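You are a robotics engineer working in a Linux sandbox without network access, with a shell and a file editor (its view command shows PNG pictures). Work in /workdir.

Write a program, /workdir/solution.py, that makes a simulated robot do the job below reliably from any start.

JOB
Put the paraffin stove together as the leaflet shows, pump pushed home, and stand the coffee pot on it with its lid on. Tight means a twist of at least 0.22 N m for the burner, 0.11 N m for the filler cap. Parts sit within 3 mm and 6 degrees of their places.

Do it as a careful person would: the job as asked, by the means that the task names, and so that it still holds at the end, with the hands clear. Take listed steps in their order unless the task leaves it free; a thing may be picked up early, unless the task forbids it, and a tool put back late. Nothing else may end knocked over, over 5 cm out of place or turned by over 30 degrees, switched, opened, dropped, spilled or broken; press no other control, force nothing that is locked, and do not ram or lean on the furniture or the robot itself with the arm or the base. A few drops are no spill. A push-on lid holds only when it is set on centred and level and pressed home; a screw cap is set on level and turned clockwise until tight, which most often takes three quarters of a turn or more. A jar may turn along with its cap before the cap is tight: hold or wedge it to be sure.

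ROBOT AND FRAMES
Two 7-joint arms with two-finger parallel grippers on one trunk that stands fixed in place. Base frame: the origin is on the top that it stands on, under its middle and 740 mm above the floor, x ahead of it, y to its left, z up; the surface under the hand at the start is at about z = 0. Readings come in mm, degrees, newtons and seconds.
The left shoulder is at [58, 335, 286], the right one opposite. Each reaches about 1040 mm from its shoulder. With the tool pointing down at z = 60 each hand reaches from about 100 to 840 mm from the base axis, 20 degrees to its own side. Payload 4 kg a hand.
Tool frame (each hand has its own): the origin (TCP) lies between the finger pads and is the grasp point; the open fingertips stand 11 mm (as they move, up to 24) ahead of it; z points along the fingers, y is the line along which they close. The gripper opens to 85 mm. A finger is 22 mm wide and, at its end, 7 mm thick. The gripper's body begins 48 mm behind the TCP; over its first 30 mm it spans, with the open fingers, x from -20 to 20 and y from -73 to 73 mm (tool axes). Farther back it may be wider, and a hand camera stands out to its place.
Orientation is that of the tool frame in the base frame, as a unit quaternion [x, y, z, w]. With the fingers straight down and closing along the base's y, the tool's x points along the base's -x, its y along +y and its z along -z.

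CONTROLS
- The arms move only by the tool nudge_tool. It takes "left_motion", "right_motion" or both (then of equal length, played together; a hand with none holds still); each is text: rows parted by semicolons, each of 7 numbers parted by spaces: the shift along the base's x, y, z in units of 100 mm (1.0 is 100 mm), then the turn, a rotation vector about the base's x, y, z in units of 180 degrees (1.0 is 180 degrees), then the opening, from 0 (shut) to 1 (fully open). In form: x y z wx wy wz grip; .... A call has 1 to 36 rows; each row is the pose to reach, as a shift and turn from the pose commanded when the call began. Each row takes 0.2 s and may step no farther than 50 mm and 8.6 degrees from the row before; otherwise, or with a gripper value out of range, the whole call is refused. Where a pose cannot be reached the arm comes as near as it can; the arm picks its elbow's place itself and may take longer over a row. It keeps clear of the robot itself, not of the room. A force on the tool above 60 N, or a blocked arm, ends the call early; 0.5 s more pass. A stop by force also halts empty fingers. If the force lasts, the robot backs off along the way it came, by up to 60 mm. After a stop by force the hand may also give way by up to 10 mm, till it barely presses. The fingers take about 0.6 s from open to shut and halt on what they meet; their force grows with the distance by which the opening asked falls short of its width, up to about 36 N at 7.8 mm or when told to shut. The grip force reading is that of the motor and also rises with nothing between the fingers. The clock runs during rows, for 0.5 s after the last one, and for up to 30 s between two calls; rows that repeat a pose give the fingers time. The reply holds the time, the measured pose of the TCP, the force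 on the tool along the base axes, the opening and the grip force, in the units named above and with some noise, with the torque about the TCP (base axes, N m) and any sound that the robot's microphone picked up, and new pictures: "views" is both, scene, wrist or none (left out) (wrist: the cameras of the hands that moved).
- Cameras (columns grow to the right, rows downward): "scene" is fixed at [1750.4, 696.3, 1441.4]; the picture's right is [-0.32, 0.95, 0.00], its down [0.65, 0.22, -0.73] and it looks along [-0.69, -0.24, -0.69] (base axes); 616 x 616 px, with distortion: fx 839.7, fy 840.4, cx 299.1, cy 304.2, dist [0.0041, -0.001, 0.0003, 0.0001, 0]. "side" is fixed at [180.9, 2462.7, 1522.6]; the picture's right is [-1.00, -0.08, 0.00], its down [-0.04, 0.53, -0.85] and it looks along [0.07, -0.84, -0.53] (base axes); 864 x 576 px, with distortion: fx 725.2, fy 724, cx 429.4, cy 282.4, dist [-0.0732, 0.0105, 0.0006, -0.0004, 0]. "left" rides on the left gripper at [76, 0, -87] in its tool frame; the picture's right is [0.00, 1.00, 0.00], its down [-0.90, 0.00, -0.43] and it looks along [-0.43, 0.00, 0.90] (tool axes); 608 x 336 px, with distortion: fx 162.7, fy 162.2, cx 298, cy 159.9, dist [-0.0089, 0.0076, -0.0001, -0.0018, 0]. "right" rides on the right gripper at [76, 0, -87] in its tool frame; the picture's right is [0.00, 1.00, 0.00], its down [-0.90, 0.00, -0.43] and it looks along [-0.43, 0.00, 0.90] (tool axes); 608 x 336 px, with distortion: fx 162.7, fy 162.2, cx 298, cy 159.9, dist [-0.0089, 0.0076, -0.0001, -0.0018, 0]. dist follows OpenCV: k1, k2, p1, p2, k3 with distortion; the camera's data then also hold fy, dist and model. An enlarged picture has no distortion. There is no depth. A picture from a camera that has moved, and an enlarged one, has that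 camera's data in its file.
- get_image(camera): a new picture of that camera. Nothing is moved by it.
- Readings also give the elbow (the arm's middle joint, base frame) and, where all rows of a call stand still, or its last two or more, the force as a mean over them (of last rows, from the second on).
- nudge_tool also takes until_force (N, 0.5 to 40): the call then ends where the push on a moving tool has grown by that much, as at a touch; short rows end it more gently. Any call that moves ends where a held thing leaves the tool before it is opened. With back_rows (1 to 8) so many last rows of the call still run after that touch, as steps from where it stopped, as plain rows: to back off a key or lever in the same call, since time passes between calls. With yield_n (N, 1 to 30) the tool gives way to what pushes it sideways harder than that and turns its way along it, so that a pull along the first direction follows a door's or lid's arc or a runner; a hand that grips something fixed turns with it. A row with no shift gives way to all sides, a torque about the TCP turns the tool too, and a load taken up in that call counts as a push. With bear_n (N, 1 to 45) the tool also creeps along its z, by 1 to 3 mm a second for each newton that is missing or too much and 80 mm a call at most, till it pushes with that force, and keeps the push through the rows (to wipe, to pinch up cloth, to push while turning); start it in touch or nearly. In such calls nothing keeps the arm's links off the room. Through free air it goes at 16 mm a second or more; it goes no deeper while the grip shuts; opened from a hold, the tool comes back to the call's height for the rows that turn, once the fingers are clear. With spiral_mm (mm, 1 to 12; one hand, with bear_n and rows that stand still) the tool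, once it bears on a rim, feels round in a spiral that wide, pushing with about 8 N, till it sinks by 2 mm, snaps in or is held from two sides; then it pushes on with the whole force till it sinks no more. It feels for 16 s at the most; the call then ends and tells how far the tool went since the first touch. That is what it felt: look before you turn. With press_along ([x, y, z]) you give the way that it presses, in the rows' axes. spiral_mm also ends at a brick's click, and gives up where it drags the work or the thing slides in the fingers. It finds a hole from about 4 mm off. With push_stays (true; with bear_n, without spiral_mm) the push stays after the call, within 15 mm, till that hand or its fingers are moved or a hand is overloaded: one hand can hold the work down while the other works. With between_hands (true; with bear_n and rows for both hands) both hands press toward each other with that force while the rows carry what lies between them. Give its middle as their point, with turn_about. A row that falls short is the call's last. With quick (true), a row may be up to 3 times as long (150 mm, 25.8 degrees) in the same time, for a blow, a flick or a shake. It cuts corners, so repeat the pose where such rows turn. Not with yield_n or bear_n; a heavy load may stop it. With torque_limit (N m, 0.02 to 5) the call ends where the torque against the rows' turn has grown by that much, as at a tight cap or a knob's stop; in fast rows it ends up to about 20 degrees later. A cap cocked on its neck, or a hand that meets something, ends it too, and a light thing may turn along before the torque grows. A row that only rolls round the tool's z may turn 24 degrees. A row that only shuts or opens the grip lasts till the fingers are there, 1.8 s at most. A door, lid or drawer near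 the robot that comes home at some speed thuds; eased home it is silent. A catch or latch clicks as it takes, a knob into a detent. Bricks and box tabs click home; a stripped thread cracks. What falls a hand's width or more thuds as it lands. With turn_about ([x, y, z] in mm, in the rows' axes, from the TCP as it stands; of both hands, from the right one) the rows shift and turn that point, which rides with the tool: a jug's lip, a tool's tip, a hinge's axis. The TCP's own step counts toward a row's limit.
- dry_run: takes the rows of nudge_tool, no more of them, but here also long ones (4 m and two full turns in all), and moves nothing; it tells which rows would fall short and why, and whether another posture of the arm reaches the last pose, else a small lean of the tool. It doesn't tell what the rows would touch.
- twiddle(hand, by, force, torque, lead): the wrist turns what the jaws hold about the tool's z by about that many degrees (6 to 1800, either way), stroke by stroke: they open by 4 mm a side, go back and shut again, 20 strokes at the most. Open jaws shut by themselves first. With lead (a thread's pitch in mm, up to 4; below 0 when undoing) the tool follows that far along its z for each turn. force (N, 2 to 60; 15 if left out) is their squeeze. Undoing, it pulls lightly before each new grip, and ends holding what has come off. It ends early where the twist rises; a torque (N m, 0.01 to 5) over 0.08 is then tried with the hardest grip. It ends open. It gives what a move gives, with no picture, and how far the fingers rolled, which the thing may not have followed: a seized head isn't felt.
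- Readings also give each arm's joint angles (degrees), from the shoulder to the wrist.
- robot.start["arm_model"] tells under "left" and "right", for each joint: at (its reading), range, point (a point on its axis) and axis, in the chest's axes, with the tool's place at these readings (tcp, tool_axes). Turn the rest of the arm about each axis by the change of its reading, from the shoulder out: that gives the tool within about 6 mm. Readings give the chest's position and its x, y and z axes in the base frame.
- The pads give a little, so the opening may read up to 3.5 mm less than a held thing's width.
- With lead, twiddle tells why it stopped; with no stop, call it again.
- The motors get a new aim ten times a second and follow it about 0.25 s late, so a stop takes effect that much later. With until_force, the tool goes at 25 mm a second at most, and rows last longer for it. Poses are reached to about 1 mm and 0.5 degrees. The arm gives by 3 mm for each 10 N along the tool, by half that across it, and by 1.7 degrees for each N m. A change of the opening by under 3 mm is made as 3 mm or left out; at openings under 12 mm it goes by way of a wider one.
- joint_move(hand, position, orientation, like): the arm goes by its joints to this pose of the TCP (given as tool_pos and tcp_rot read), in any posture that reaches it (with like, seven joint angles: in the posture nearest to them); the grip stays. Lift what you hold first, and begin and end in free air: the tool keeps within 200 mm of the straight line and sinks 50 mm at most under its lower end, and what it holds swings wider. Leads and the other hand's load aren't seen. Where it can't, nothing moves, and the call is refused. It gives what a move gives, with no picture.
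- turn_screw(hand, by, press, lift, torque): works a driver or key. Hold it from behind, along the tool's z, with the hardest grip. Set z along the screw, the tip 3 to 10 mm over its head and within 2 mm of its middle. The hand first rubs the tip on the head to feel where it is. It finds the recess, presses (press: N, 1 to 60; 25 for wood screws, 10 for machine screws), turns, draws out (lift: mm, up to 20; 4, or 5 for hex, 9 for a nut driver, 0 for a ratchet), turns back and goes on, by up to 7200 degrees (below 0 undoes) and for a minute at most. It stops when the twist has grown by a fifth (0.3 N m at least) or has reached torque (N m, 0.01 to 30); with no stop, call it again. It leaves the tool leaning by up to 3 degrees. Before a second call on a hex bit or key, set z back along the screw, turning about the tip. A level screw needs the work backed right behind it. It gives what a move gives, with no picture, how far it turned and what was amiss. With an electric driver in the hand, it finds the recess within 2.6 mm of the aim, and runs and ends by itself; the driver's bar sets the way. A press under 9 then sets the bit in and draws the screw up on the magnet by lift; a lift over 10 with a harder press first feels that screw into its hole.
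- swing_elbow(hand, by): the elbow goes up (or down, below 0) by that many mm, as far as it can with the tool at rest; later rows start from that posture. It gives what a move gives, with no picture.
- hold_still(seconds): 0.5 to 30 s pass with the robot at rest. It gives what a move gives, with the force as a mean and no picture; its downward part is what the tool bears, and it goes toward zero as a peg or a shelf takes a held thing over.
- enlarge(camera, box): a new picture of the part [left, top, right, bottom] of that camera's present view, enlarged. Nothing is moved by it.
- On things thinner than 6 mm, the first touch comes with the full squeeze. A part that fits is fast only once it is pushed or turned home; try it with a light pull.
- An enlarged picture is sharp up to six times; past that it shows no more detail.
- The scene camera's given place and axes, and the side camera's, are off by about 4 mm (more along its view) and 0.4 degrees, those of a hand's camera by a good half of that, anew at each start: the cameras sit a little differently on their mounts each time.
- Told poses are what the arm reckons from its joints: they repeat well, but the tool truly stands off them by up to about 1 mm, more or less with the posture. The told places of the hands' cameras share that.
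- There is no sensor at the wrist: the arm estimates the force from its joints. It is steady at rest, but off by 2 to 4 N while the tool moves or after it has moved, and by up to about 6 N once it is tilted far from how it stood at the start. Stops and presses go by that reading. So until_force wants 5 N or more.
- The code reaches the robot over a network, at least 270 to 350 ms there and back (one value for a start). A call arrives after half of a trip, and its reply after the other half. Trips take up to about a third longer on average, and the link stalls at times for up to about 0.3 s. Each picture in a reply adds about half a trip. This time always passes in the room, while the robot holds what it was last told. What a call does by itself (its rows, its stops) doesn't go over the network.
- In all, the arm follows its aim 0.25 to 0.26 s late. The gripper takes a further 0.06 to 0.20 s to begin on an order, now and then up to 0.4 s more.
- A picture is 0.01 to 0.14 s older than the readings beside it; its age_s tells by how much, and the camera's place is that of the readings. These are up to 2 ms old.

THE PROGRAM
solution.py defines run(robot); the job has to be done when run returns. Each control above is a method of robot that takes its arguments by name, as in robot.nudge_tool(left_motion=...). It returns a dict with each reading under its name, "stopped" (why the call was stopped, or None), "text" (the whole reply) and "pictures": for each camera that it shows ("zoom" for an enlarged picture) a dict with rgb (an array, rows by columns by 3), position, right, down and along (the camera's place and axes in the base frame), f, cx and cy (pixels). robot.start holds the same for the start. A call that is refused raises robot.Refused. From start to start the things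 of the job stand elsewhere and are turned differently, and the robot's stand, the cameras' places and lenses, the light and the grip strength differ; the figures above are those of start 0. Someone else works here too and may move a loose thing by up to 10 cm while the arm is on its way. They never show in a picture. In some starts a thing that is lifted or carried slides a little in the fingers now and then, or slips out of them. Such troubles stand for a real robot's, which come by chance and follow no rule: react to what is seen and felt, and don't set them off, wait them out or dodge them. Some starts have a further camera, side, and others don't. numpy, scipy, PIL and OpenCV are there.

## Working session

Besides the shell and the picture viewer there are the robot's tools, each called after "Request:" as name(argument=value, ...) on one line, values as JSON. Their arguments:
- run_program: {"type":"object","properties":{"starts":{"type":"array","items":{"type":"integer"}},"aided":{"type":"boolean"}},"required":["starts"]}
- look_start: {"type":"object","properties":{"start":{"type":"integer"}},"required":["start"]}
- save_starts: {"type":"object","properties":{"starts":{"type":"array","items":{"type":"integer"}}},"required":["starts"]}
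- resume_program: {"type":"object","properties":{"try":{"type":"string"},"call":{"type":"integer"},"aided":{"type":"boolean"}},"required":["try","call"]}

Start 0 reads:
time: 0.0
left_tool_pos: [339.6, 497.7, 380.5]
left_tcp_rot: [-0.001, 1.0, -0.001, -0.002]
left_contact_force: [0.0, 0.0, 0.0]
left_ft_torque: [0.0, 0.0, 0.0]
left_opening: 85.1
left_finger_force: 0.1
left_joint angles: [-18.7, 1.5, 12.9, 91.5, -0.3, 87.3, -148.4]
left_elbow: [70.0, 338.9, 706.0]
right_tool_pos: [372.4, 52.6, 255.1]
right_tcp_rot: [0.0, 1.0, 0.0, 0.0]
right_contact_force: [0.0, 0.0, 0.0]
right_ft_torque: [0.0, 0.0, 0.0]
right_opening: 85.1
right_finger_force: 0.0
right_joint angles: [52.2, 27.4, 2.5, 80.1, -1.2, 72.5, 130.4]
right_elbow: [183.1, -180.1, 659.0]
chest position: [-0.1, 0.0, 285.9]
chest axes: [[1.0, 0.0, 0.0], [0.0, 1.0, 0.0], [0.0, 0.0, 1.0]]
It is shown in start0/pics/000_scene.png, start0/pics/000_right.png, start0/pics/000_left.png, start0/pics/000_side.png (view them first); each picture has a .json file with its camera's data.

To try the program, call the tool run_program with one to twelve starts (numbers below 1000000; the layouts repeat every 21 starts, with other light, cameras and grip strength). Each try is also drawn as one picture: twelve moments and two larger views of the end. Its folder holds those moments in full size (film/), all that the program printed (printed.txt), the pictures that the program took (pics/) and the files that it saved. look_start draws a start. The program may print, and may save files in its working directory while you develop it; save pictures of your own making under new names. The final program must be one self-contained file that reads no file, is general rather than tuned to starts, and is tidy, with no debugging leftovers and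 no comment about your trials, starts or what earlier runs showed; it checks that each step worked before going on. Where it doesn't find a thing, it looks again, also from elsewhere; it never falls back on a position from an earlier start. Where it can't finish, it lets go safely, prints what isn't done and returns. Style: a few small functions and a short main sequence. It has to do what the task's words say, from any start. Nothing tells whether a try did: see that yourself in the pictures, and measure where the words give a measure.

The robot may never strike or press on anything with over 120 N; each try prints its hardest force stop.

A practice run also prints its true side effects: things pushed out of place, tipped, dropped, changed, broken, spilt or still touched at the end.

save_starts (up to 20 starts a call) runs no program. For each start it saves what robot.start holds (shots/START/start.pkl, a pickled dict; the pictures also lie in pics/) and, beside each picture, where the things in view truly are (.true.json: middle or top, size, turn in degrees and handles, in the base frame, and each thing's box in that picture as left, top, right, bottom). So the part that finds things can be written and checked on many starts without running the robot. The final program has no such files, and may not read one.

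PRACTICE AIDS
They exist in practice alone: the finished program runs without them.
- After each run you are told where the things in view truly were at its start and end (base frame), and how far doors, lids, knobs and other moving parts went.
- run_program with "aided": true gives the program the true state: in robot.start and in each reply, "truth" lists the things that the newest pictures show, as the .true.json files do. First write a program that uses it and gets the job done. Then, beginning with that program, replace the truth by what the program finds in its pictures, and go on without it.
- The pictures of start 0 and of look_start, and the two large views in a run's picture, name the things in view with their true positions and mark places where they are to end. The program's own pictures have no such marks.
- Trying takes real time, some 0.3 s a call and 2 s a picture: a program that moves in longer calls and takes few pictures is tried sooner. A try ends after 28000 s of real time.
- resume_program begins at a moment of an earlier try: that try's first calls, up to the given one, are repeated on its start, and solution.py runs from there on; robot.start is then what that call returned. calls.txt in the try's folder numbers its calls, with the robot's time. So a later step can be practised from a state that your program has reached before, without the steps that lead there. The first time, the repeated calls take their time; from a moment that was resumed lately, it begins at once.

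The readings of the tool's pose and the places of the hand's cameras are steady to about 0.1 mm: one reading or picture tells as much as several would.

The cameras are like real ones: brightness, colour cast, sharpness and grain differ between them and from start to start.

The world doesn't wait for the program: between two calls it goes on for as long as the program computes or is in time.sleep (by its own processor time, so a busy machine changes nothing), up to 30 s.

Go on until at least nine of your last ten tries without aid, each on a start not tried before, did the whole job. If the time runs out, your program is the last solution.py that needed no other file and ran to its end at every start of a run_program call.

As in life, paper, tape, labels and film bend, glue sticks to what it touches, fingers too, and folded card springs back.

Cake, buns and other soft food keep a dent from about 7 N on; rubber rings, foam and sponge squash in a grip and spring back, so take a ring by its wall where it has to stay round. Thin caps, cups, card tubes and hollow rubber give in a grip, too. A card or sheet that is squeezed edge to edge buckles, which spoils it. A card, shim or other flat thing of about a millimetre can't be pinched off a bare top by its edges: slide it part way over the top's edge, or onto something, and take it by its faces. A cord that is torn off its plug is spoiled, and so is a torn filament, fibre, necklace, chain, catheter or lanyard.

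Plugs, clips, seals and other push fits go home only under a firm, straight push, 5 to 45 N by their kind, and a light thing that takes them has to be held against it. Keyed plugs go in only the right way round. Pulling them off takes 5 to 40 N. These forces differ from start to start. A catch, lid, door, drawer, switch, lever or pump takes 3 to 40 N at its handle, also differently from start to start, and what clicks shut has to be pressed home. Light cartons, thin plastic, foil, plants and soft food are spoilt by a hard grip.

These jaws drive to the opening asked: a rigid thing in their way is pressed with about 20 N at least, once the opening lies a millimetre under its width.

```bash
cd /workdir; ls -laR . | head -50; nproc; free -g; python3 -c "import cv2, scipy, numpy; print(cv2.__version__, scipy.__version__, numpy.__version__)"; pip list 2>/dev/null
```

```text
.:
total 16
drwxr-xr-x  4 agent agent 4096 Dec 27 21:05 .
drwxr-xr-x 22 root  root  4096 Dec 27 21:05 ..
drwxr-xr-x  2 agent agent 4096 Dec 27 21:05 pics
drwxr-xr-x  3 agent agent 4096 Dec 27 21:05 start0

./pics:
total 8
drwxr-xr-x 2 agent agent 4096 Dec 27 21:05 .
drwxr-xr-x 4 agent agent 4096 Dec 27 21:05 ..

./start0:
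total 12
drwxr-xr-x 3 agent agent 4096 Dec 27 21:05 .
drwxr-xr-x 4 agent agent 4096 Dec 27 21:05 ..
drwxr-xr-x 2 agent agent 4096 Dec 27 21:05 pics

./start0/pics:
total 1928
drwxr-xr-x 2 agent agent   4096 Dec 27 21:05 .
drwxr-xr-x 3 agent agent   4096 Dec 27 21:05 ..
-rw-r--r-- 1 agent agent    273 Jan  1  1970 000_left.json
-rw-r--r-- 1 agent agent 324457 Jan  1  1970 000_left.png
-rw-r--r-- 1 agent agent    271 Jan  1  1970 000_right.json
-rw-r--r-- 1 agent agent 326933 Jan  1  1970 000_right.png
-rw-r--r-- 1 agent agent    274 Jan  1  1970 000_scene.json
-rw-r--r-- 1 agent agent 536440 Jan  1  1970 000_scene.png
-rw-r--r-- 1 agent agent    277 Jan  1  1970 000_side.json
-rw-r--r-- 1 agent agent 755068 Jan  1  1970 000_side.png
2
               total        used        free      shared  buff/cache   available
Mem:               3           0           3           0           0           3
Swap:              0           0           0
4.12.0 1.16.1 2.3.5
```

View /workdir/start0/pics/000_scene.png

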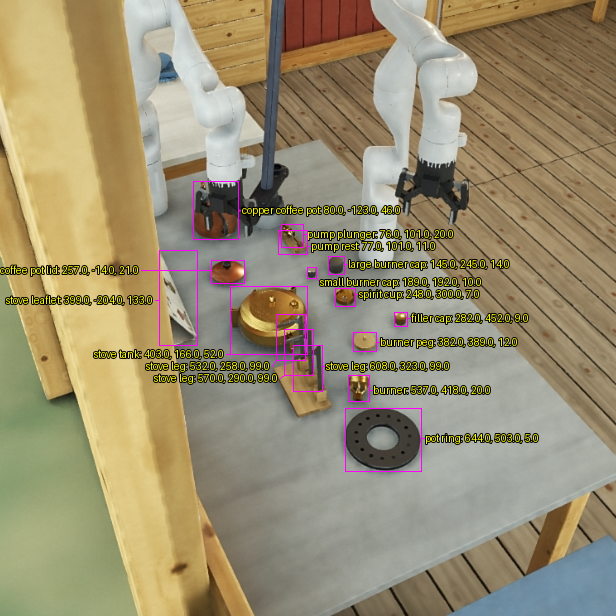

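View /workdir/start0/pics/000_right.png

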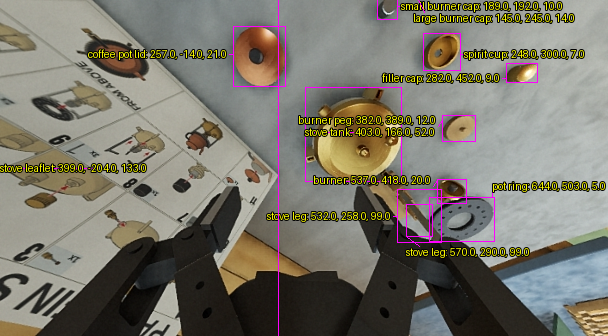

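View /workdir/start0/pics/000_left.png

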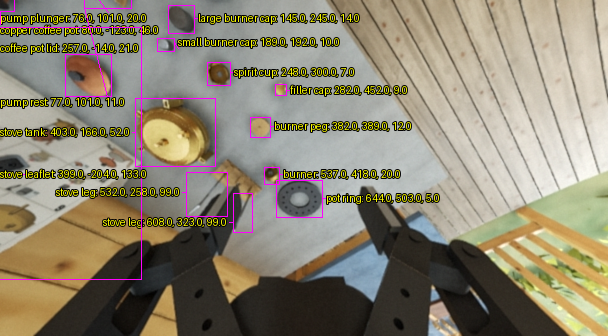

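View /workdir/start0/pics/000_side.png

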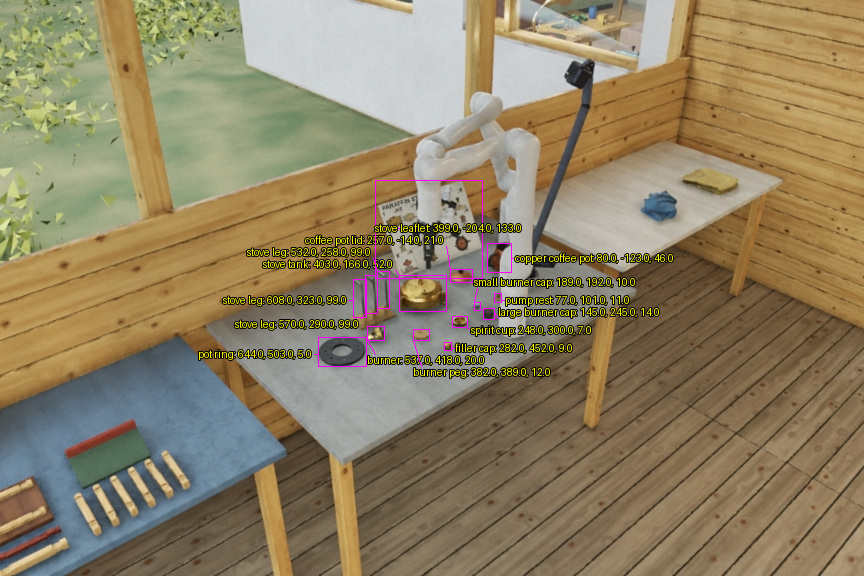

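Request:
save_starts(starts=[0,1,2,3,4,5,6,7,8,9,10,11,12,13,14,15,16,17,18,19])

```text
shots/0: start.pkl, pics/000_scene.true.json, pics/000_right.true.json, pics/000_left.true.json, pics/000_side.true.json
shots/1: start.pkl, pics/000_scene.true.json, pics/000_right.true.json, pics/000_left.true.json, pics/000_side.true.json
shots/2: start.pkl, pics/000_scene.true.json, pics/000_right.true.json, pics/000_left.true.json, pics/000_side.true.json
shots/3: start.pkl, pics/000_scene.true.json, pics/000_right.true.json, pics/000_left.true.json
shots/4: start.pkl, pics/000_scene.true.json, pics/000_right.true.json, pics/000_left.true.json, pics/000_side.true.json
shots/5: start.pkl, pics/000_scene.true.json, pics/000_right.true.json, pics/000_left.true.json, pics/000_side.true.json
shots/6: start.pkl, pics/000_scene.true.json, pics/000_right.true.json, pics/000_left.true.json
shots/7: start.pkl, pics/000_scene.true.json, pics/000_right.true.json, pics/000_left.true.json, pics/000_side.true.json
shots/8: start.pkl, pics/000_scene.true.json, pics/000_right.true.json, pics/000_left.true.json, pics/000_side.true.json
shots/9: start.pkl, pics/000_scene.true.json, pics/000_right.true.json, pics/000_left.true.json, pics/000_side.true.json
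shots/10: start.pkl, pics/000_scene.true.json, pics/000_right.true.json, pics/000_left.true.json, pics/000_side.true.json
shots/11: start.pkl, pics/000_scene.true.json, pics/000_right.true.json, pics/000_left.true.json, pics/000_side.true.json
shots/12: start.pkl, pics/000_scene.true.json, pics/000_right.true.json, pics/000_left.true.json
shots/13: start.pkl, pics/000_scene.true.json, pics/000_right.true.json, pics/000_left.true.json, pics/000_side.true.json
shots/14: start.pkl, pics/000_scene.true.json, pics/000_right.true.json, pics/000_left.true.json, pics/000_side.true.json
shots/15: start.pkl, pics/000_scene.true.json, pics/000_right.true.json, pics/000_left.true.json, pics/000_side.true.json
shots/16: start.pkl, pics/000_scene.true.json, pics/000_right.true.json, pics/000_left.true.json, pics/000_side.true.json
shots/17: start.pkl, pics/000_scene.true.json, pics/000_right.true.json, pics/000_left.true.json, pics/000_side.true.json
shots/18: start.pkl, pics/000_scene.true.json, pics/000_right.true.json, pics/000_left.true.json, pics/000_side.true.json
shots/19: start.pkl, pics/000_scene.true.json, pics/000_right.true.json, pics/000_left.true.json, pics/000_side.true.json
```

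```bash
cd /workdir; cat start0/pics/*.json; ls -R shots | head -40
```

```text
{"position": [264.1, 497.3, 467.9], "right": [-0.0017, 1.0, -0.002], "down": [0.9037, 0.0023, 0.4281], "along": [0.4281, -0.0011, -0.9037], "f": 162.7, "cx": 298.0, "cy": 159.9, "fy": 162.2, "dist": [-0.0089, 0.0076, -0.0001, -0.0018, 0], "model": "radial", "age_s": 0.043}{"position": [296.7, 52.6, 342.7], "right": [0.0002, 1.0, 0.0004], "down": [0.9023, -0.0004, 0.4311], "along": [0.4311, 0.0002, -0.9023], "f": 162.7, "cx": 298.0, "cy": 159.9, "fy": 162.2, "dist": [-0.0089, 0.0076, -0.0001, -0.0018, 0], "model": "radial", "age_s": 0.029}{"position": [1750.4, 696.3, 1441.4], "right": [-0.3246, 0.9459, 0.0], "down": [0.6486, 0.2226, -0.7279], "along": [-0.6885, -0.2362, -0.6857], "f": 839.7, "cx": 299.1, "cy": 304.2, "fy": 840.4, "dist": [0.0041, -0.001, 0.0003, 0.0001, 0], "model": "radial", "age_s": 0.061}{"position": [180.9, 2462.7, 1522.6], "right": [-0.9967, -0.0813, 0.0], "down": [-0.0433, 0.5304, -0.8466], "along": [0.0689, -0.8438, -0.5322], "f": 725.2, "cx": 429.4, "cy": 282.4, "fy": 724.0, "dist": [-0.0732, 0.0105, 0.0006, -0.0004, 0], "model": "radial", "age_s": 0.051}shots:
0
1
10
11
12
13
14
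15
16
17
18
19
2
3
4
5
6
7
8
9

shots/0:
pics
start.pkl

shots/0/pics:
000_left.json
000_left.png
000_left.true.json
000_right.json
000_right.png
000_right.true.json
000_scene.json
000_scene.png
000_scene.true.json
000_side.json
000_side.png
000_side.true.json
```

```bash
cd /workdir; cat shots/0/pics/000_scene.true.json; python3 -c "
import pickle
d=pickle.load(open('shots/0/start.pkl','rb'))
for k,v in d.items():
    if k=='pictures':
        for c,p in v.items(): print(c,{a:(b if a!='rgb' else b.shape) for a,b in p.items()})
    else: print(k,':',v)
"
```

```text
{"time_s": 0.0, "things": [{"name": "stove tank", "centre": [403.0, 166.0, 52.0], "size": [193.0, 177.0, 104.0], "yaw": -133.0, "tilt": 0, "foot_top_z": [0.0, 104.0], "box": [230, 286, 307, 354]}, {"name": "pump plunger", "centre": [76.0, 101.0, 20.0], "size": [23.0, 23.0, 96.0], "yaw": -41.0, "tilt": 90, "foot_top_z": [7.0, 33.0], "box": [281, 224, 303, 247]}, {"name": "spirit cup", "centre": [248.0, 300.0, 7.0], "size": [51.0, 51.0, 14.0], "yaw": 10.0, "tilt": 0, "foot_top_z": [0.0, 14.0], "box": [335, 288, 355, 306]}, {"name": "small burner cap", "centre": [189.0, 192.0, 10.0], "size": [23.0, 23.0, 20.0], "yaw": 76.0, "tilt": 0, "foot_top_z": [0.0, 20.0], "box": [307, 267, 316, 278]}, {"name": "large burner cap", "centre": [145.0, 245.0, 14.0], "size": [40.0, 40.0, 28.0], "yaw": 88.0, "tilt": 0, "foot_top_z": [0.0, 28.0], "box": [328, 256, 344, 274]}, {"name": "stove leg", "centre": [532.0, 258.0, 99.0], "size": [61.0, 4.0, 164.0], "yaw": 131.0, "tilt": 3, "foot_top_z": [15.0, 182.0], "box": [276, 314, 305, 360]}, {"name": "stove leg", "centre": [570.0, 290.0, 99.0], "size": [61.0, 4.0, 164.0], "yaw": 131.0, "tilt": 3, "foot_top_z": [15.0, 182.0], "box": [284, 329, 313, 375]}, {"name": "stove leg", "centre":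 [608.0, 323.0, 99.0], "size": [61.0, 4.0, 164.0], "yaw": 131.0, "tilt": 3, "foot_top_z": [15.0, 182.0], "box": [293, 345, 322, 391]}, {"name": "pot ring", "centre": [644.0, 503.0, 5.0], "size": [160.0, 160.0, 10.0], "yaw": 38.0, "tilt": 0, "foot_top_z": [0.0, 10.0], "box": [345, 408, 421, 471]}, {"name": "copper coffee pot", "centre": [80.0, -123.0, 46.0], "size": [199.0, 120.0, 92.0], "yaw": 43.0, "tilt": 0, "foot_top_z": [0.0, 92.0], "box": [193, 181, 238, 239]}, {"name": "coffee pot lid", "centre": [257.0, -14.0, 21.0], "size": [88.0, 88.0, 41.0], "yaw": -116.0, "tilt": 0, "foot_top_z": [0.0, 41.0], "handles": [[257.0, -14.0, 34.0]], "box": [211, 260, 244, 283]}, {"name": "filler cap", "centre": [282.0, 452.0, 9.0], "size": [27.0, 27.0, 18.0], "yaw": -176.0, "tilt": 0, "foot_top_z": [0.0, 18.0], "box": [394, 312, 407, 326]}, {"name": "burner", "centre": [537.0, 418.0, 20.0], "size": [48.0, 48.0, 58.0], "yaw": 13.0, "tilt": 68, "foot_top_z": [-13.0, 53.0], "box": [348, 375, 369, 401]}, {"name": "stove leaflet", "centre": [399.0, -204.0, 133.0], "size": [420.0, 193.0, 265.0], "yaw": -139.0, "tilt": 0, "foot_top_z": [0.0, 265.0], "box": [159, 250, 197, 345]}, {"name": "pump rest", "centre": [77.0, 101.0, 11.0], "size": [100.0, 40.0, 21.0], "yaw": -132.0, "tilt": 0, "foot_top_z": [0.0, 21.0], "box": [278, 230, 307, 254]}, {"name": "burner peg", "centre": [382.0, 389.0, 12.0], "size": [54.0, 54.0, 23.0], "yaw": -135.0, "tilt": 0, "foot_top_z": [0.0, 23.0], "box": [353, 332, 376, 351]}]}stopped : None
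text : time: 0.0
left_tool_pos: [339.6, 497.7, 380.5]
left_tcp_rot: [-0.001, 1.0, -0.001, -0.002]
left_contact_force: [0.0, 0.0, 0.0]
left_ft_torque: [0.0, 0.0, 0.0]
left_opening: 85.1
left_finger_force: 0.1
left_joint angles: [-18.7, 1.5, 12.9, 91.5, -0.3, 87.3, -148.4]
left_elbow: [70.0, 338.9, 706.0]
right_tool_pos: [372.4, 52.6, 255.1]
right_tcp_rot: [0.0, 1.0, 0.0, 0.0]
right_contact_force: [0.0, 0.0, 0.0]
right_ft_torque: [0.0, 0.0, 0.0]
right_opening: 85.1
right_finger_force: 0.0
right_joint angles: [52.2, 27.4, 2.5, 80.1, -1.2, 72.5, 130.4]
right_elbow: [183.1, -180.1, 659.0]
chest position: [-0.1, 0.0, 285.9]
chest axes: [[1.0, 0.0, 0.0], [0.0, 1.0, 0.0], [0.0, 0.0, 1.0]]
time : 0.0
left_tool_pos : [339.6, 497.7, 380.5]
left_tcp_rot : [-0.001, 1.0, -0.001, -0.002]
left_contact_force : [0.0, 0.0, 0.0]
left_ft_torque : [0.0, 0.0, 0.0]
left_opening : 85.1
left_finger_force : 0.1
left_joint angles : [-18.7, 1.5, 12.9, 91.5, -0.3, 87.3, -148.4]
left_elbow : [70.0, 338.9, 706.0]
right_tool_pos : [372.4, 52.6, 255.1]
right_tcp_rot : [0.0, 1.0, 0.0, 0.0]
right_contact_force : [0.0, 0.0, 0.0]
right_ft_torque : [0.0, 0.0, 0.0]
right_opening : 85.1
right_finger_force : 0.0
right_joint angles : [52.2, 27.4, 2.5, 80.1, -1.2, 72.5, 130.4]
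right_elbow : [183.1, -180.1, 659.0]
chest position : [-0.1, 0.0, 285.9]
chest axes : [[1.0, 0.0, 0.0], [0.0, 1.0, 0.0], [0.0, 0.0, 1.0]]
scene {'position': array([1750.4,  696.3, 1441.4]), 'right': array([-0.3246,  0.9459,  0.    ]), 'down': array([ 0.6486,  0.2226, -0.7279]), 'along': array([-0.6885, -0.2362, -0.6857]), 'f': 839.7, 'cx': 299.1, 'cy': 304.2, 'fy': 840.4, 'dist': array([ 0.0041, -0.001 ,  0.0003,  0.0001,  0.    ]), 'model': 'radial', 'age_s': 0.061, 'rgb': (616, 616, 3)}
right {'position': array([296.7,  52.6, 342.7]), 'right': array([2.e-04, 1.e+00, 4.e-04]), 'down': array([ 9.023e-01, -4.000e-04,  4.311e-01]), 'along': array([ 4.311e-01,  2.000e-04, -9.023e-01]), 'f': 162.7, 'cx': 298.0, 'cy': 159.9, 'fy': 162.2, 'dist': array([-0.0089,  0.0076, -0.0001, -0.0018,  0.    ]), 'model': 'radial', 'age_s': 0.029, 'rgb': (336, 608, 3)}
left {'position': array([264.1, 497.3, 467.9]), 'right': array([-0.0017,  1.    , -0.002 ]), 'down': array([0.9037, 0.0023, 0.4281]), 'along': array([ 0.4281, -0.0011, -0.9037]), 'f': 162.7, 'cx': 298.0, 'cy': 159.9, 'fy': 162.2, 'dist': array([-0.0089,  0.0076, -0.0001, -0.0018,  0.    ]), 'model': 'radial', 'age_s': 0.043, 'rgb': (336, 608, 3)}
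side {'position': array([ 180.9, 2462.7, 1522.6]), 'right': array([-0.9967, -0.0813,  0.    ]), 'down': array([-0.0433,  0.5304, -0.8466]), 'along': array([ 0.0689, -0.8438, -0.5322]), 'f': 725.2, 'cx': 429.4, 'cy': 282.4, 'fy': 724.0, 'dist': array([-0.0732,  0.0105,  0.0006, -0.0004,  0.    ]), 'model': 'radial', 'age_s': 0.051, 'rgb': (576, 864, 3)}
arm_model : {'left': {'at': [-18.71, 1.51, 12.95, 91.51, -0.34, 87.26, -148.44], 'range': [[-175.0, 175.0], [-126.0, 126.0], [-175.0, 175.0], [2.0, 145.0], [-175.0, 175.0], [-117.0, 117.0], [-175.0, 175.0]], 'point': [[60.0, 330.0, -128.3], [58.3, 335.1, 0.0], [61.5, 342.9, 210.3], [70.0, 339.2, 420.6], [250.5, 443.1, 409.8], [340.7, 498.5, 404.3], [340.2, 498.0, 236.8]], 'axis': [[0.0, 0.0, -1.0], [-0.3207, 0.9472, 0.0], [0.0249, 0.0084, 0.9997], [-0.5247, 0.8512, 0.0059], [0.85, 0.5243, -0.0519], [-0.525, 0.8511, 0.0], [-0.0034, -0.0021, -1.0]], 'slides': [False, False, False, False, False, False, False], 'tcp': [339.7, 497.7, 94.8], 'tool_axes': [[-1.0, -0.0018, 0.0034], [-0.0018, 1.0, -0.0021], [-0.0034, -0.0021, -1.0]]}, 'right': {'at': [52.16, 27.43, 2.48, 80.06, -1.2, 72.54, 130.4], 'range': [[-175.0, 175.0], [-126.0, 126.0], [-175.0, 175.0], [2.0, 145.0], [-175.0, 175.0], [-117.0, 117.0], [-175.0, 175.0]], 'point': [[60.0, -330.0, -128.3], [64.2, -333.3, 0.0], [128.7, -260.7, 186.8], [183.3, -180.0, 373.4], [307.3, -24.5, 310.7], [372.6, 52.5, 278.9], [372.5, 52.6, 111.4]], 'axis': [[0.0, 0.0, 1.0], [-0.7897, 0.6135, 0.0], [-0.2826, -0.3638, -0.8876], [-0.7655, 0.6432, -0.0199], [-0.6182, -0.7264, 0.3002], [-0.7615, 0.6481, 0.0001], [0.0002, 0.0001, 1.0]], 'slides': [False, False, False, False, False, False, False], 'tcp': [372.4, 52.6, -30.6], 'tool_axes': [[-1.0, 0.0, 0.0002], [0.0, 1.0, -0.0001], [-0.0002, -0.0001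, -1.0]]}}
```

Request:
save_starts(starts=[20,21,22,23,24,25,26,27,28,29,30,31,32,33,34,35,36,37,38,39])

```text
shots/20: start.pkl, pics/000_scene.true.json, pics/000_right.true.json, pics/000_left.true.json, pics/000_side.true.json
shots/21: start.pkl, pics/000_scene.true.json, pics/000_right.true.json, pics/000_left.true.json
shots/22: start.pkl, pics/000_scene.true.json, pics/000_right.true.json, pics/000_left.true.json, pics/000_side.true.json
shots/23: start.pkl, pics/000_scene.true.json, pics/000_right.true.json, pics/000_left.true.json, pics/000_side.true.json
shots/24: start.pkl, pics/000_scene.true.json, pics/000_right.true.json, pics/000_left.true.json, pics/000_side.true.json
shots/25: start.pkl, pics/000_scene.true.json, pics/000_right.true.json, pics/000_left.true.json
shots/26: start.pkl, pics/000_scene.true.json, pics/000_right.true.json, pics/000_left.true.json, pics/000_side.true.json
shots/27: start.pkl, pics/000_scene.true.json, pics/000_right.true.json, pics/000_left.true.json
shots/28: start.pkl, pics/000_scene.true.json, pics/000_right.true.json, pics/000_left.true.json
shots/29: start.pkl, pics/000_scene.true.json, pics/000_right.true.json, pics/000_left.true.json, pics/000_side.true.json
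shots/30: start.pkl, pics/000_scene.true.json, pics/000_right.true.json, pics/000_left.true.json, pics/000_side.true.json
shots/31: start.pkl, pics/000_scene.true.json, pics/000_right.true.json, pics/000_left.true.json
shots/32: start.pkl, pics/000_scene.true.json, pics/000_right.true.json, pics/000_left.true.json, pics/000_side.true.json
shots/33: start.pkl, pics/000_scene.true.json, pics/000_right.true.json, pics/000_left.true.json, pics/000_side.true.json
shots/34: start.pkl, pics/000_scene.true.json, pics/000_right.true.json, pics/000_left.true.json, pics/000_side.true.json
shots/35: start.pkl, pics/000_scene.true.json, pics/000_right.true.json, pics/000_left.true.json, pics/000_side.true.json
shots/36: start.pkl, pics/000_scene.true.json, pics/000_right.true.json, pics/000_left.true.json
shots/37: start.pkl, pics/000_scene.true.json, pics/000_right.true.json, pics/000_left.true.json, pics/000_side.true.json
shots/38: start.pkl, pics/000_scene.true.json, pics/000_right.true.json, pics/000_left.true.json
shots/39: start.pkl, pics/000_scene.true.json, pics/000_right.true.json, pics/000_left.true.json
```

```bash
cd /workdir; mkdir -p tmp; cat > tmp/lay.py <<'E'
import json,glob,pickle,numpy as np
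from PIL import Image, ImageDraw
for s in range(0,24):
    th={}
    d=pickle.load(open(f'shots/{s}/start.pkl','rb'))
    print('== start',s,'L',d['left_tool_pos'],'R',d['right_tool_pos'],'sc',d['pictures']['scene']['position'],d['pictures']['scene']['rgb'].shape,d['pictures']['scene']['f'], 'w',d['pictures']['left']['rgb'].shape,d['pictures']['left']['f'], 'side' in d['pictures'], d['chest position'], d['arm_model']['left']['point'][1])
    for f in glob.glob(f'shots/{s}/pics/*.true.json'):
        for t in json.load(open(f))['things']:
            th[(t['name'],tuple(t['centre']))]=t
    if s in (1,2,3,4,21,22):
      for k in sorted(th): t=th[k]; print('   ',t['name'],t['centre'],t['size'],t['yaw'],t['tilt'],t['foot_top_z'],t.get('handles',''))
ims=[Image.open(f'shots/{s}/pics/000_scene.png').convert('RGB').resize((500,500)) for s in range(24)]
for k in range(2):
    M=Image.new('RGB',(2000,1500))
    for i in range(12): M.paste(ims[k*12+i],(i%4*500,i//4*500))
    M.save(f'tmp/m{k}.png')
E
python3 tmp/lay.py
```

```text
== start 0 L [339.6, 497.7, 380.5] R [372.4, 52.6, 255.1] sc [1750.4  696.3 1441.4] (616, 616, 3) 839.7 w (336, 608, 3) 162.7 True [-0.1, 0.0, 285.9] [58.3, 335.1, 0.0]
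== start 1 L [430.2, 456.0, 329.4] R [374.4, 35.4, 255.0] sc [-1289.3   779.   1249.7] (616, 616, 3) 839.7 w (336, 608, 3) 162.7 True [-0.0, 0.1, 285.6] [61.4, 335.2, 0.0]
    burner [340.0, 566.0, 20.0] [48.0, 48.0, 58.0] 90.0 68 [-13.0, 53.0] 
    coffee pot lid [419.0, 137.0, 21.0] [88.0, 88.0, 41.0] -71.0 0 [0.0, 41.0] [[419.0, 137.0, 34.0]]
    copper coffee pot [329.0, -312.0, 46.0] [199.0, 120.0, 92.0] 16.0 0 [0.0, 92.0] 
    filler cap [420.0, 543.0, 9.0] [27.0, 27.0, 18.0] -49.0 0 [0.0, 18.0] 
    large burner cap [481.0, 29.0, 14.0] [40.0, 40.0, 28.0] 154.0 0 [0.0, 28.0] 
    leg stand [449.0, 344.0, 23.0] [150.0, 80.0, 45.0] -77.0 0 [0.0, 45.0] 
    pot ring [202.0, 508.0, 5.0] [160.0, 160.0, 10.0] 1.0 0 [0.0, 10.0] 
    pump plunger [219.0, -72.0, 20.0] [23.0, 23.0, 96.0] -16.0 90 [7.0, 33.0] 
    pump rest [220.0, -71.0, 11.0] [100.0, 40.0, 21.0] -107.0 0 [0.0, 21.0] 
    small burner cap [292.0, -38.0, 10.0] [23.0, 23.0, 20.0] 137.0 0 [0.0, 20.0] 
    spirit cup [355.0, -134.0, 7.0] [51.0, 51.0, 14.0] 160.0 0 [0.0, 14.0] 
    stove leaflet [665.0, -41.0, 133.0] [420.0, 193.0, 265.0] -89.0 0 [0.0, 265.0] 
    stove leg [443.0, 394.0, 99.0] [61.0, 4.0, 164.0] -167.0 3 [15.0, 182.0] 
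    stove leg [455.0, 346.0, 99.0] [61.0, 4.0, 164.0] -167.0 3 [15.0, 182.0] 
    stove leg [466.0, 297.0, 99.0] [61.0, 4.0, 164.0] -167.0 3 [15.0, 182.0] 
    stove tank [235.0, 149.0, 52.0] [193.0, 177.0, 104.0] 179.0 0 [0.0, 104.0] 
== start 2 L [394.3, 471.7, 315.7] R [372.0, 55.0, 255.1] sc [  189.3 -1440.2  1327. ] (616, 616, 3) 839.7 w (336, 608, 3) 162.7 True [0.1, -0.0, 285.9] [61.3, 335.2, 0.0]
    burner [160.0, 84.0, 20.0] [48.0, 48.0, 58.0] -41.0 68 [-21.0, 61.0] 
    burner peg [361.0, 71.0, 12.0] [54.0, 54.0, 23.0] 45.0 0 [0.0, 23.0] 
    coffee pot lid [545.0, 491.0, 21.0] [88.0, 88.0, 41.0] 120.0 0 [0.0, 41.0] [[545.0, 491.0, 34.0]]
    copper coffee pot [672.0, 658.0, 46.0] [199.0, 120.0, 92.0] 59.0 0 [0.0, 92.0] 
    filler cap [266.0, 68.0, 9.0] [27.0, 27.0, 18.0] -48.0 0 [0.0, 18.0] 
    large burner cap [507.0, 357.0, 14.0] [40.0, 40.0, 28.0] -104.0 0 [0.0, 28.0] 
    leg stand [265.0, 204.0, 23.0] [150.0, 80.0, 45.0] 48.0 0 [0.0, 45.0] 
    pot ring [195.0, -97.0, 5.0] [160.0, 160.0, 10.0] -18.0 0 [0.0, 10.0] 
    pump plunger [706.0, 330.0, 20.0] [23.0, 23.0, 96.0] 156.0 90 [7.0, 33.0] 
    small burner cap [691.0, 517.0, 10.0] [23.0, 23.0, 20.0] -154.0 0 [0.0, 20.0] 
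    spirit cup [277.0, 362.0, 7.0] [51.0, 51.0, 14.0] -116.0 0 [0.0, 14.0] 
    stove leaflet [360.0, 670.0, 133.0] [420.0, 193.0, 265.0] 37.0 0 [0.0, 265.0] 
    stove leg [227.0, 170.0, 99.0] [61.0, 4.0, 164.0] -42.0 3 [15.0, 182.0] 
    stove leg [261.0, 208.0, 99.0] [61.0, 4.0, 164.0] -42.0 3 [15.0, 182.0] 
    stove leg [294.0, 245.0, 99.0] [61.0, 4.0, 164.0] -42.0 3 [15.0, 182.0] 
    stove tank [567.0, 167.0, 52.0] [193.0, 177.0, 104.0] 159.0 0 [0.0, 104.0] 
== start 3 L [415.2, 627.6, 278.5] R [372.2, 55.4, 255.3] sc [-95.9   9.3 805.9] (616, 616, 3) 300.8 w (336, 608, 3) 162.7 False [-0.1, -0.0, 285.8] [57.3, 334.6, 0.0]
    burner [153.0, -5.0, 20.0] [48.0, 48.0, 58.0] -76.0 68 [-13.0, 53.0] 
    burner peg [290.0, 0.0, 12.0] [54.0, 54.0, 23.0] 45.0 0 [0.0, 23.0] 
    coffee pot lid [448.0, 433.0, 21.0] [88.0, 88.0, 41.0] 30.0 0 [0.0, 41.0] [[448.0, 433.0, 34.0]]
    copper coffee pot [695.0, 488.0, 46.0] [199.0, 120.0, 92.0] 7.0 0 [0.0, 92.0] 
    filler cap [6.0, 201.0, 9.0] [27.0, 27.0, 18.0] -111.0 0 [0.0, 18.0] 
    large burner cap [296.0, 333.0, 14.0] [40.0, 40.0, 28.0] 124.0 0 [0.0, 28.0] 
    leg stand [88.0, 140.0, 23.0] [150.0, 80.0, 45.0] 52.0 0 [0.0, 45.0] 
    pot ring [135.0, -186.0, 5.0] [160.0, 160.0, 10.0] -132.0 0 [0.0, 10.0] 
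    pump plunger [570.0, 292.0, 20.0] [23.0, 23.0, 96.0] 136.0 90 [7.0, 33.0] 
    small burner cap [417.0, 340.0, 10.0] [23.0, 23.0, 20.0] -95.0 0 [0.0, 20.0] 
    spirit cup [604.0, 91.0, 7.0] [51.0, 51.0, 14.0] 93.0 0 [0.0, 14.0] 
    stove leaflet [270.0, 541.0, 133.0] [420.0, 193.0, 265.0] 50.0 0 [0.0, 265.0] 
    stove leg [52.0, 104.0, 99.0] [61.0, 4.0, 164.0] -38.0 3 [15.0, 182.0] 
    stove leg [83.0, 143.0, 99.0] [61.0, 4.0, 164.0] -38.0 3 [15.0, 182.0] 
    stove leg [114.0, 182.0, 99.0] [61.0, 4.0, 164.0] -38.0 3 [15.0, 182.0] 
    stove tank [405.0, 116.0, 52.0] [193.0, 177.0, 104.0] 56.0 0 [0.0, 104.0] 
== start 4 L [446.1, 441.1, 359.2] R [375.8, -17.4, 315.5] sc [-93.8  10.3 807.9] (616, 616, 3) 274.5 w (336, 608, 3) 162.7 True [0.1, -0.1, 286.0] [62.3, 334.9, 0.0]
    burner [236.0, -148.0, 30.0] [48.0, 48.0, 58.0] 86.0 68 [-3.0, 63.0] 
    burner peg [361.0, 71.0, 12.0] [54.0, 54.0, 23.0] 45.0 0 [0.0, 23.0] 
    coffee pot lid [375.0, 378.0, 21.0] [88.0, 88.0, 41.0] -19.0 0 [0.0, 41.0] [[375.0, 378.0, 34.0]]
    copper coffee pot [612.0, 560.0, 46.0] [199.0, 120.0, 92.0] 88.0 0 [0.0, 92.0] 
    filler cap [67.0, 82.0, 9.0] [27.0, 27.0, 18.0] 92.0 0 [0.0, 18.0] 
    large burner cap [618.0, 133.0, 14.0] [40.0, 40.0, 28.0] 63.0 0 [0.0, 28.0] 
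    leg stand [188.0, 49.0, 23.0] [150.0, 80.0, 45.0] 54.0 0 [0.0, 45.0] 
    pot ring [269.0, -177.0, 5.0] [160.0, 160.0, 10.0] -17.0 0 [0.0, 10.0] 
    pump plunger [628.0, 360.0, 20.0] [23.0, 23.0, 96.0] 132.0 90 [7.0, 33.0] 
    small burner cap [763.0, 314.0, 10.0] [23.0, 23.0, 20.0] 103.0 0 [0.0, 20.0] 
    spirit cup [202.0, 266.0, 7.0] [51.0, 51.0, 14.0] -6.0 0 [0.0, 14.0] 
    stove leaflet [284.0, 596.0, 133.0] [420.0, 193.0, 265.0] 46.0 0 [0.0, 265.0] 
    stove leg [154.0, 11.0, 99.0] [61.0, 4.0, 164.0] -36.0 3 [15.0, 182.0] 
    stove leg [183.0, 52.0, 99.0] [61.0, 4.0, 164.0] -36.0 3 [15.0, 182.0] 
    stove leg [213.0, 92.0, 99.0] [61.0, 4.0, 164.0] -36.0 3 [15.0, 182.0] 
    stove tank [510.0, 225.0, 52.0] [193.0, 177.0, 104.0] 137.0 0 [0.0, 104.0] 
== start 5 L [435.0, 451.2, 362.9] R [375.9, 19.2, 370.2] sc [1279.7 2502.4 1570. ] (616, 616, 3) 839.7 w (336, 608, 3) 162.7 True [0.1, -0.2, 285.8] [62.1, 334.9, 0.0]
== start 6 L [484.3, 469.4, 328.2] R [375.8, -20.1, 336.4] sc [-96.4  12.4 805.9] (616, 616, 3) 330.0 w (336, 608, 3) 162.7 False [0.1, 0.1, 285.7] [60.3, 335.4, 0.0]
== start 7 L [389.8, 243.9, 371.8] R [447.5, -104.9, 305.7] sc [-1984.2  1218.4  1502.4] (616, 616, 3) 839.7 w (336, 608, 3) 162.7 True [-0.0, 0.0, 285.7] [59.7, 335.4, 0.0]
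== start 8 L [422.9, 462.7, 335.9] R [374.2, 41.2, 255.3] sc [-448.6 1360.2 1265.2] (616, 616, 3) 839.7 w (336, 608, 3) 162.7 True [0.1, 0.1, 285.9] [61.2, 335.2, 0.0]
== start 9 L [352.9, 130.5, 380.9] R [461.2, -287.7, 312.6] sc [-97.5  -7.1 804.1] (616, 616, 3) 264.6 w (336, 608, 3) 162.7 True [0.2, 0.0, 285.7] [61.1, 335.3, 0.0]
== start 10 L [475.2, 382.6, 277.8] R [375.4, -22.5, 359.6] sc [-1508.3   988.3  1322.7] (616, 616, 3) 839.7 w (336, 608, 3) 162.7 True [-0.1, 0.1, 285.7] [61.8, 335.1, 0.0]
== start 11 L [339.2, 161.7, 382.6] R [428.4, -165.5, 311.3] sc [-93.   -7.5 808.5] (616, 616, 3) 242.5 w (336, 608, 3) 162.7 True [-0.0, -0.1, 285.8] [61.7, 335.1, 0.0]
== start 12 L [369.2, 73.3, 375.1] R [489.6, -235.7, 296.9] sc [-90.6 -11.9 811.7] (616, 616, 3) 237.2 w (336, 608, 3) 162.7 False [-0.1, 0.1, 285.8] [62.4, 334.8, 0.0]
== start 13 L [432.1, 157.6, 314.6] R [483.0, -249.9, 314.9] sc [-90.  -15.1 813. ] (616, 616, 3) 307.1 w (336, 608, 3) 162.7 True [-0.2, -0.0, 285.6] [59.5, 335.4, 0.0]
== start 14 L [394.5, 373.2, 314.9] R [376.5, 11.9, 358.5] sc [-1253.1   789.9  1586.6] (616, 616, 3) 839.7 w (336, 608, 3) 162.7 True [-0.1, 0.2, 285.9] [65.0, 328.0, 0.0]
== start 15 L [390.1, 490.6, 356.7] R [374.1, 40.1, 275.4] sc [-94.   23.2 811.1] (616, 616, 3) 249.0 w (336, 608, 3) 162.7 True [0.1, 0.1, 285.8] [59.7, 335.4, 0.0]
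== start 16 L [404.3, 467.0, 355.4] R [375.9, 20.6, 360.3] sc [-1985.9   749.2  1510.7] (616, 616, 3) 839.7 w (336, 608, 3) 162.7 True [-0.1, -0.1, 285.7] [61.8, 335.1, 0.0]
== start 17 L [459.6, 10.2, 385.7] R [426.6, -591.4, 319.0] sc [-831.2  803.9 1559.1] (616, 616, 3) 839.7 w (336, 608, 3) 162.7 True [-0.0, -0.0, 285.8] [62.5, 334.8, 0.0]
== start 18 L [450.9, 555.9, 286.1] R [375.7, 12.3, 358.1] sc [ 1201.4 -1337.6  1576.4] (616, 616, 3) 839.7 w (336, 608, 3) 162.7 True [-0.1, -0.1, 285.8] [59.2, 335.3, 0.0]
== start 19 L [369.4, 73.1, 323.5] R [392.0, -241.1, 384.8] sc [-2158.2   887.2  1455.2] (616, 616, 3) 839.7 w (336, 608, 3) 162.7 True [-0.2, 0.1, 285.8] [62.9, 334.6, 0.0]
== start 20 L [419.8, 522.5, 278.5] R [375.6, 19.3, 350.2] sc [ 1580.4 -1738.6  1586.1] (616, 616, 3) 839.7 w (336, 608, 3) 162.7 True [0.1, -0.0, 285.8] [59.8, 335.4, 0.0]
== start 21 L [447.6, 641.5, 306.4] R [373.9, 39.3, 299.6] sc [-98.   13.9 804.8] (616, 616, 3) 258.1 w (336, 608, 3) 162.7 False [0.1, 0.1, 285.8] [57.7, 334.9, 0.0]
    burner [537.0, 418.0, 20.0] [48.0, 48.0, 58.0] 13.0 68 [-13.0, 53.0] 
    burner peg [382.0, 389.0, 12.0] [54.0, 54.0, 23.0] -135.0 0 [0.0, 23.0] 
    coffee pot lid [257.0, -14.0, 21.0] [88.0, 88.0, 41.0] -116.0 0 [0.0, 41.0] [[257.0, -14.0, 34.0]]
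    copper coffee pot [80.0, -123.0, 46.0] [199.0, 120.0, 92.0] 43.0 0 [0.0, 92.0] 
    filler cap [282.0, 452.0, 9.0] [27.0, 27.0, 18.0] -176.0 0 [0.0, 18.0] 
    large burner cap [145.0, 245.0, 14.0] [40.0, 40.0, 28.0] 88.0 0 [0.0, 28.0] 
    pot ring [644.0, 503.0, 5.0] [160.0, 160.0, 10.0] 38.0 0 [0.0, 10.0] 
    pump plunger [76.0, 101.0, 20.0] [23.0, 23.0, 96.0] -41.0 90 [7.0, 33.0] 
    pump rest [77.0, 101.0, 11.0] [100.0, 40.0, 21.0] -132.0 0 [0.0, 21.0] 
    small burner cap [189.0, 192.0, 10.0] [23.0, 23.0, 20.0] 76.0 0 [0.0, 20.0] 
    spirit cup [248.0, 300.0, 7.0] [51.0, 51.0, 14.0] 10.0 0 [0.0, 14.0] 
    stove leaflet [399.0, -204.0, 133.0] [420.0, 193.0, 265.0] -139.0 0 [0.0, 265.0] 
    stove leg [532.0, 258.0, 99.0] [61.0, 4.0, 164.0] 131.0 3 [15.0, 182.0] 
    stove leg [570.0, 290.0, 99.0] [61.0, 4.0, 164.0] 131.0 3 [15.0, 182.0] 
    stove leg [608.0, 323.0, 99.0] [61.0, 4.0, 164.0] 131.0 3 [15.0, 182.0] 
    stove tank [403.0, 166.0, 52.0] [193.0, 177.0, 104.0] -133.0 0 [0.0, 104.0] 
== start 22 L [440.6, 445.8, 336.7] R [375.7, -14.5, 379.4] sc [-1276.8   787.2  1250.9] (616, 616, 3) 839.7 w (336, 608, 3) 162.7 True [0.1, 0.0, 285.9] [62.2, 334.9, 0.0]
    burner [340.0, 566.0, 20.0] [48.0, 48.0, 58.0] 90.0 68 [-13.0, 53.0] 
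    burner peg [245.0, 345.0, 12.0] [54.0, 54.0, 23.0] -90.0 0 [0.0, 23.0] 
    coffee pot lid [419.0, 137.0, 21.0] [88.0, 88.0, 41.0] -71.0 0 [0.0, 41.0] [[419.0, 137.0, 34.0]]
    copper coffee pot [329.0, -312.0, 46.0] [199.0, 120.0, 92.0] 16.0 0 [0.0, 92.0] 
    filler cap [420.0, 543.0, 9.0] [27.0, 27.0, 18.0] -49.0 0 [0.0, 18.0] 
    large burner cap [481.0, 29.0, 14.0] [40.0, 40.0, 28.0] 154.0 0 [0.0, 28.0] 
    leg stand [449.0, 345.0, 23.0] [150.0, 80.0, 45.0] -77.0 0 [0.0, 45.0] 
    pot ring [202.0, 508.0, 5.0] [160.0, 160.0, 10.0] 1.0 0 [0.0, 10.0] 
    pump plunger [219.0, -72.0, 20.0] [23.0, 23.0, 96.0] -16.0 90 [7.0, 33.0] 
    pump rest [220.0, -71.0, 11.0] [100.0, 40.0, 21.0] -107.0 0 [0.0, 21.0] 
    small burner cap [292.0, -37.0, 10.0] [23.0, 23.0, 20.0] 137.0 0 [0.0, 20.0] 
    spirit cup [355.0, -133.0, 7.0] [51.0, 51.0, 14.0] 160.0 0 [0.0, 14.0] 
    stove leg [443.0, 395.0, 99.0] [61.0, 4.0, 164.0] -167.0 3 [15.0, 182.0] 
    stove leg [454.0, 346.0, 99.0] [61.0, 4.0, 164.0] -167.0 3 [15.0, 182.0] 
    stove leg [466.0, 297.0, 99.0] [61.0, 4.0, 164.0] -167.0 3 [15.0, 182.0] 
    stove tank [234.0, 149.0, 52.0] [193.0, 177.0, 104.0] 179.0 0 [0.0, 104.0] 
== start 23 L [435.9, 450.8, 321.6] R [370.3, 65.0, 254.8] sc [  346.6 -1907.8  1567.5] (616, 616, 3) 839.7 w (336, 608, 3) 162.7 True [-0.0, 0.1, 285.8] [61.0, 335.3, 0.0]
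```

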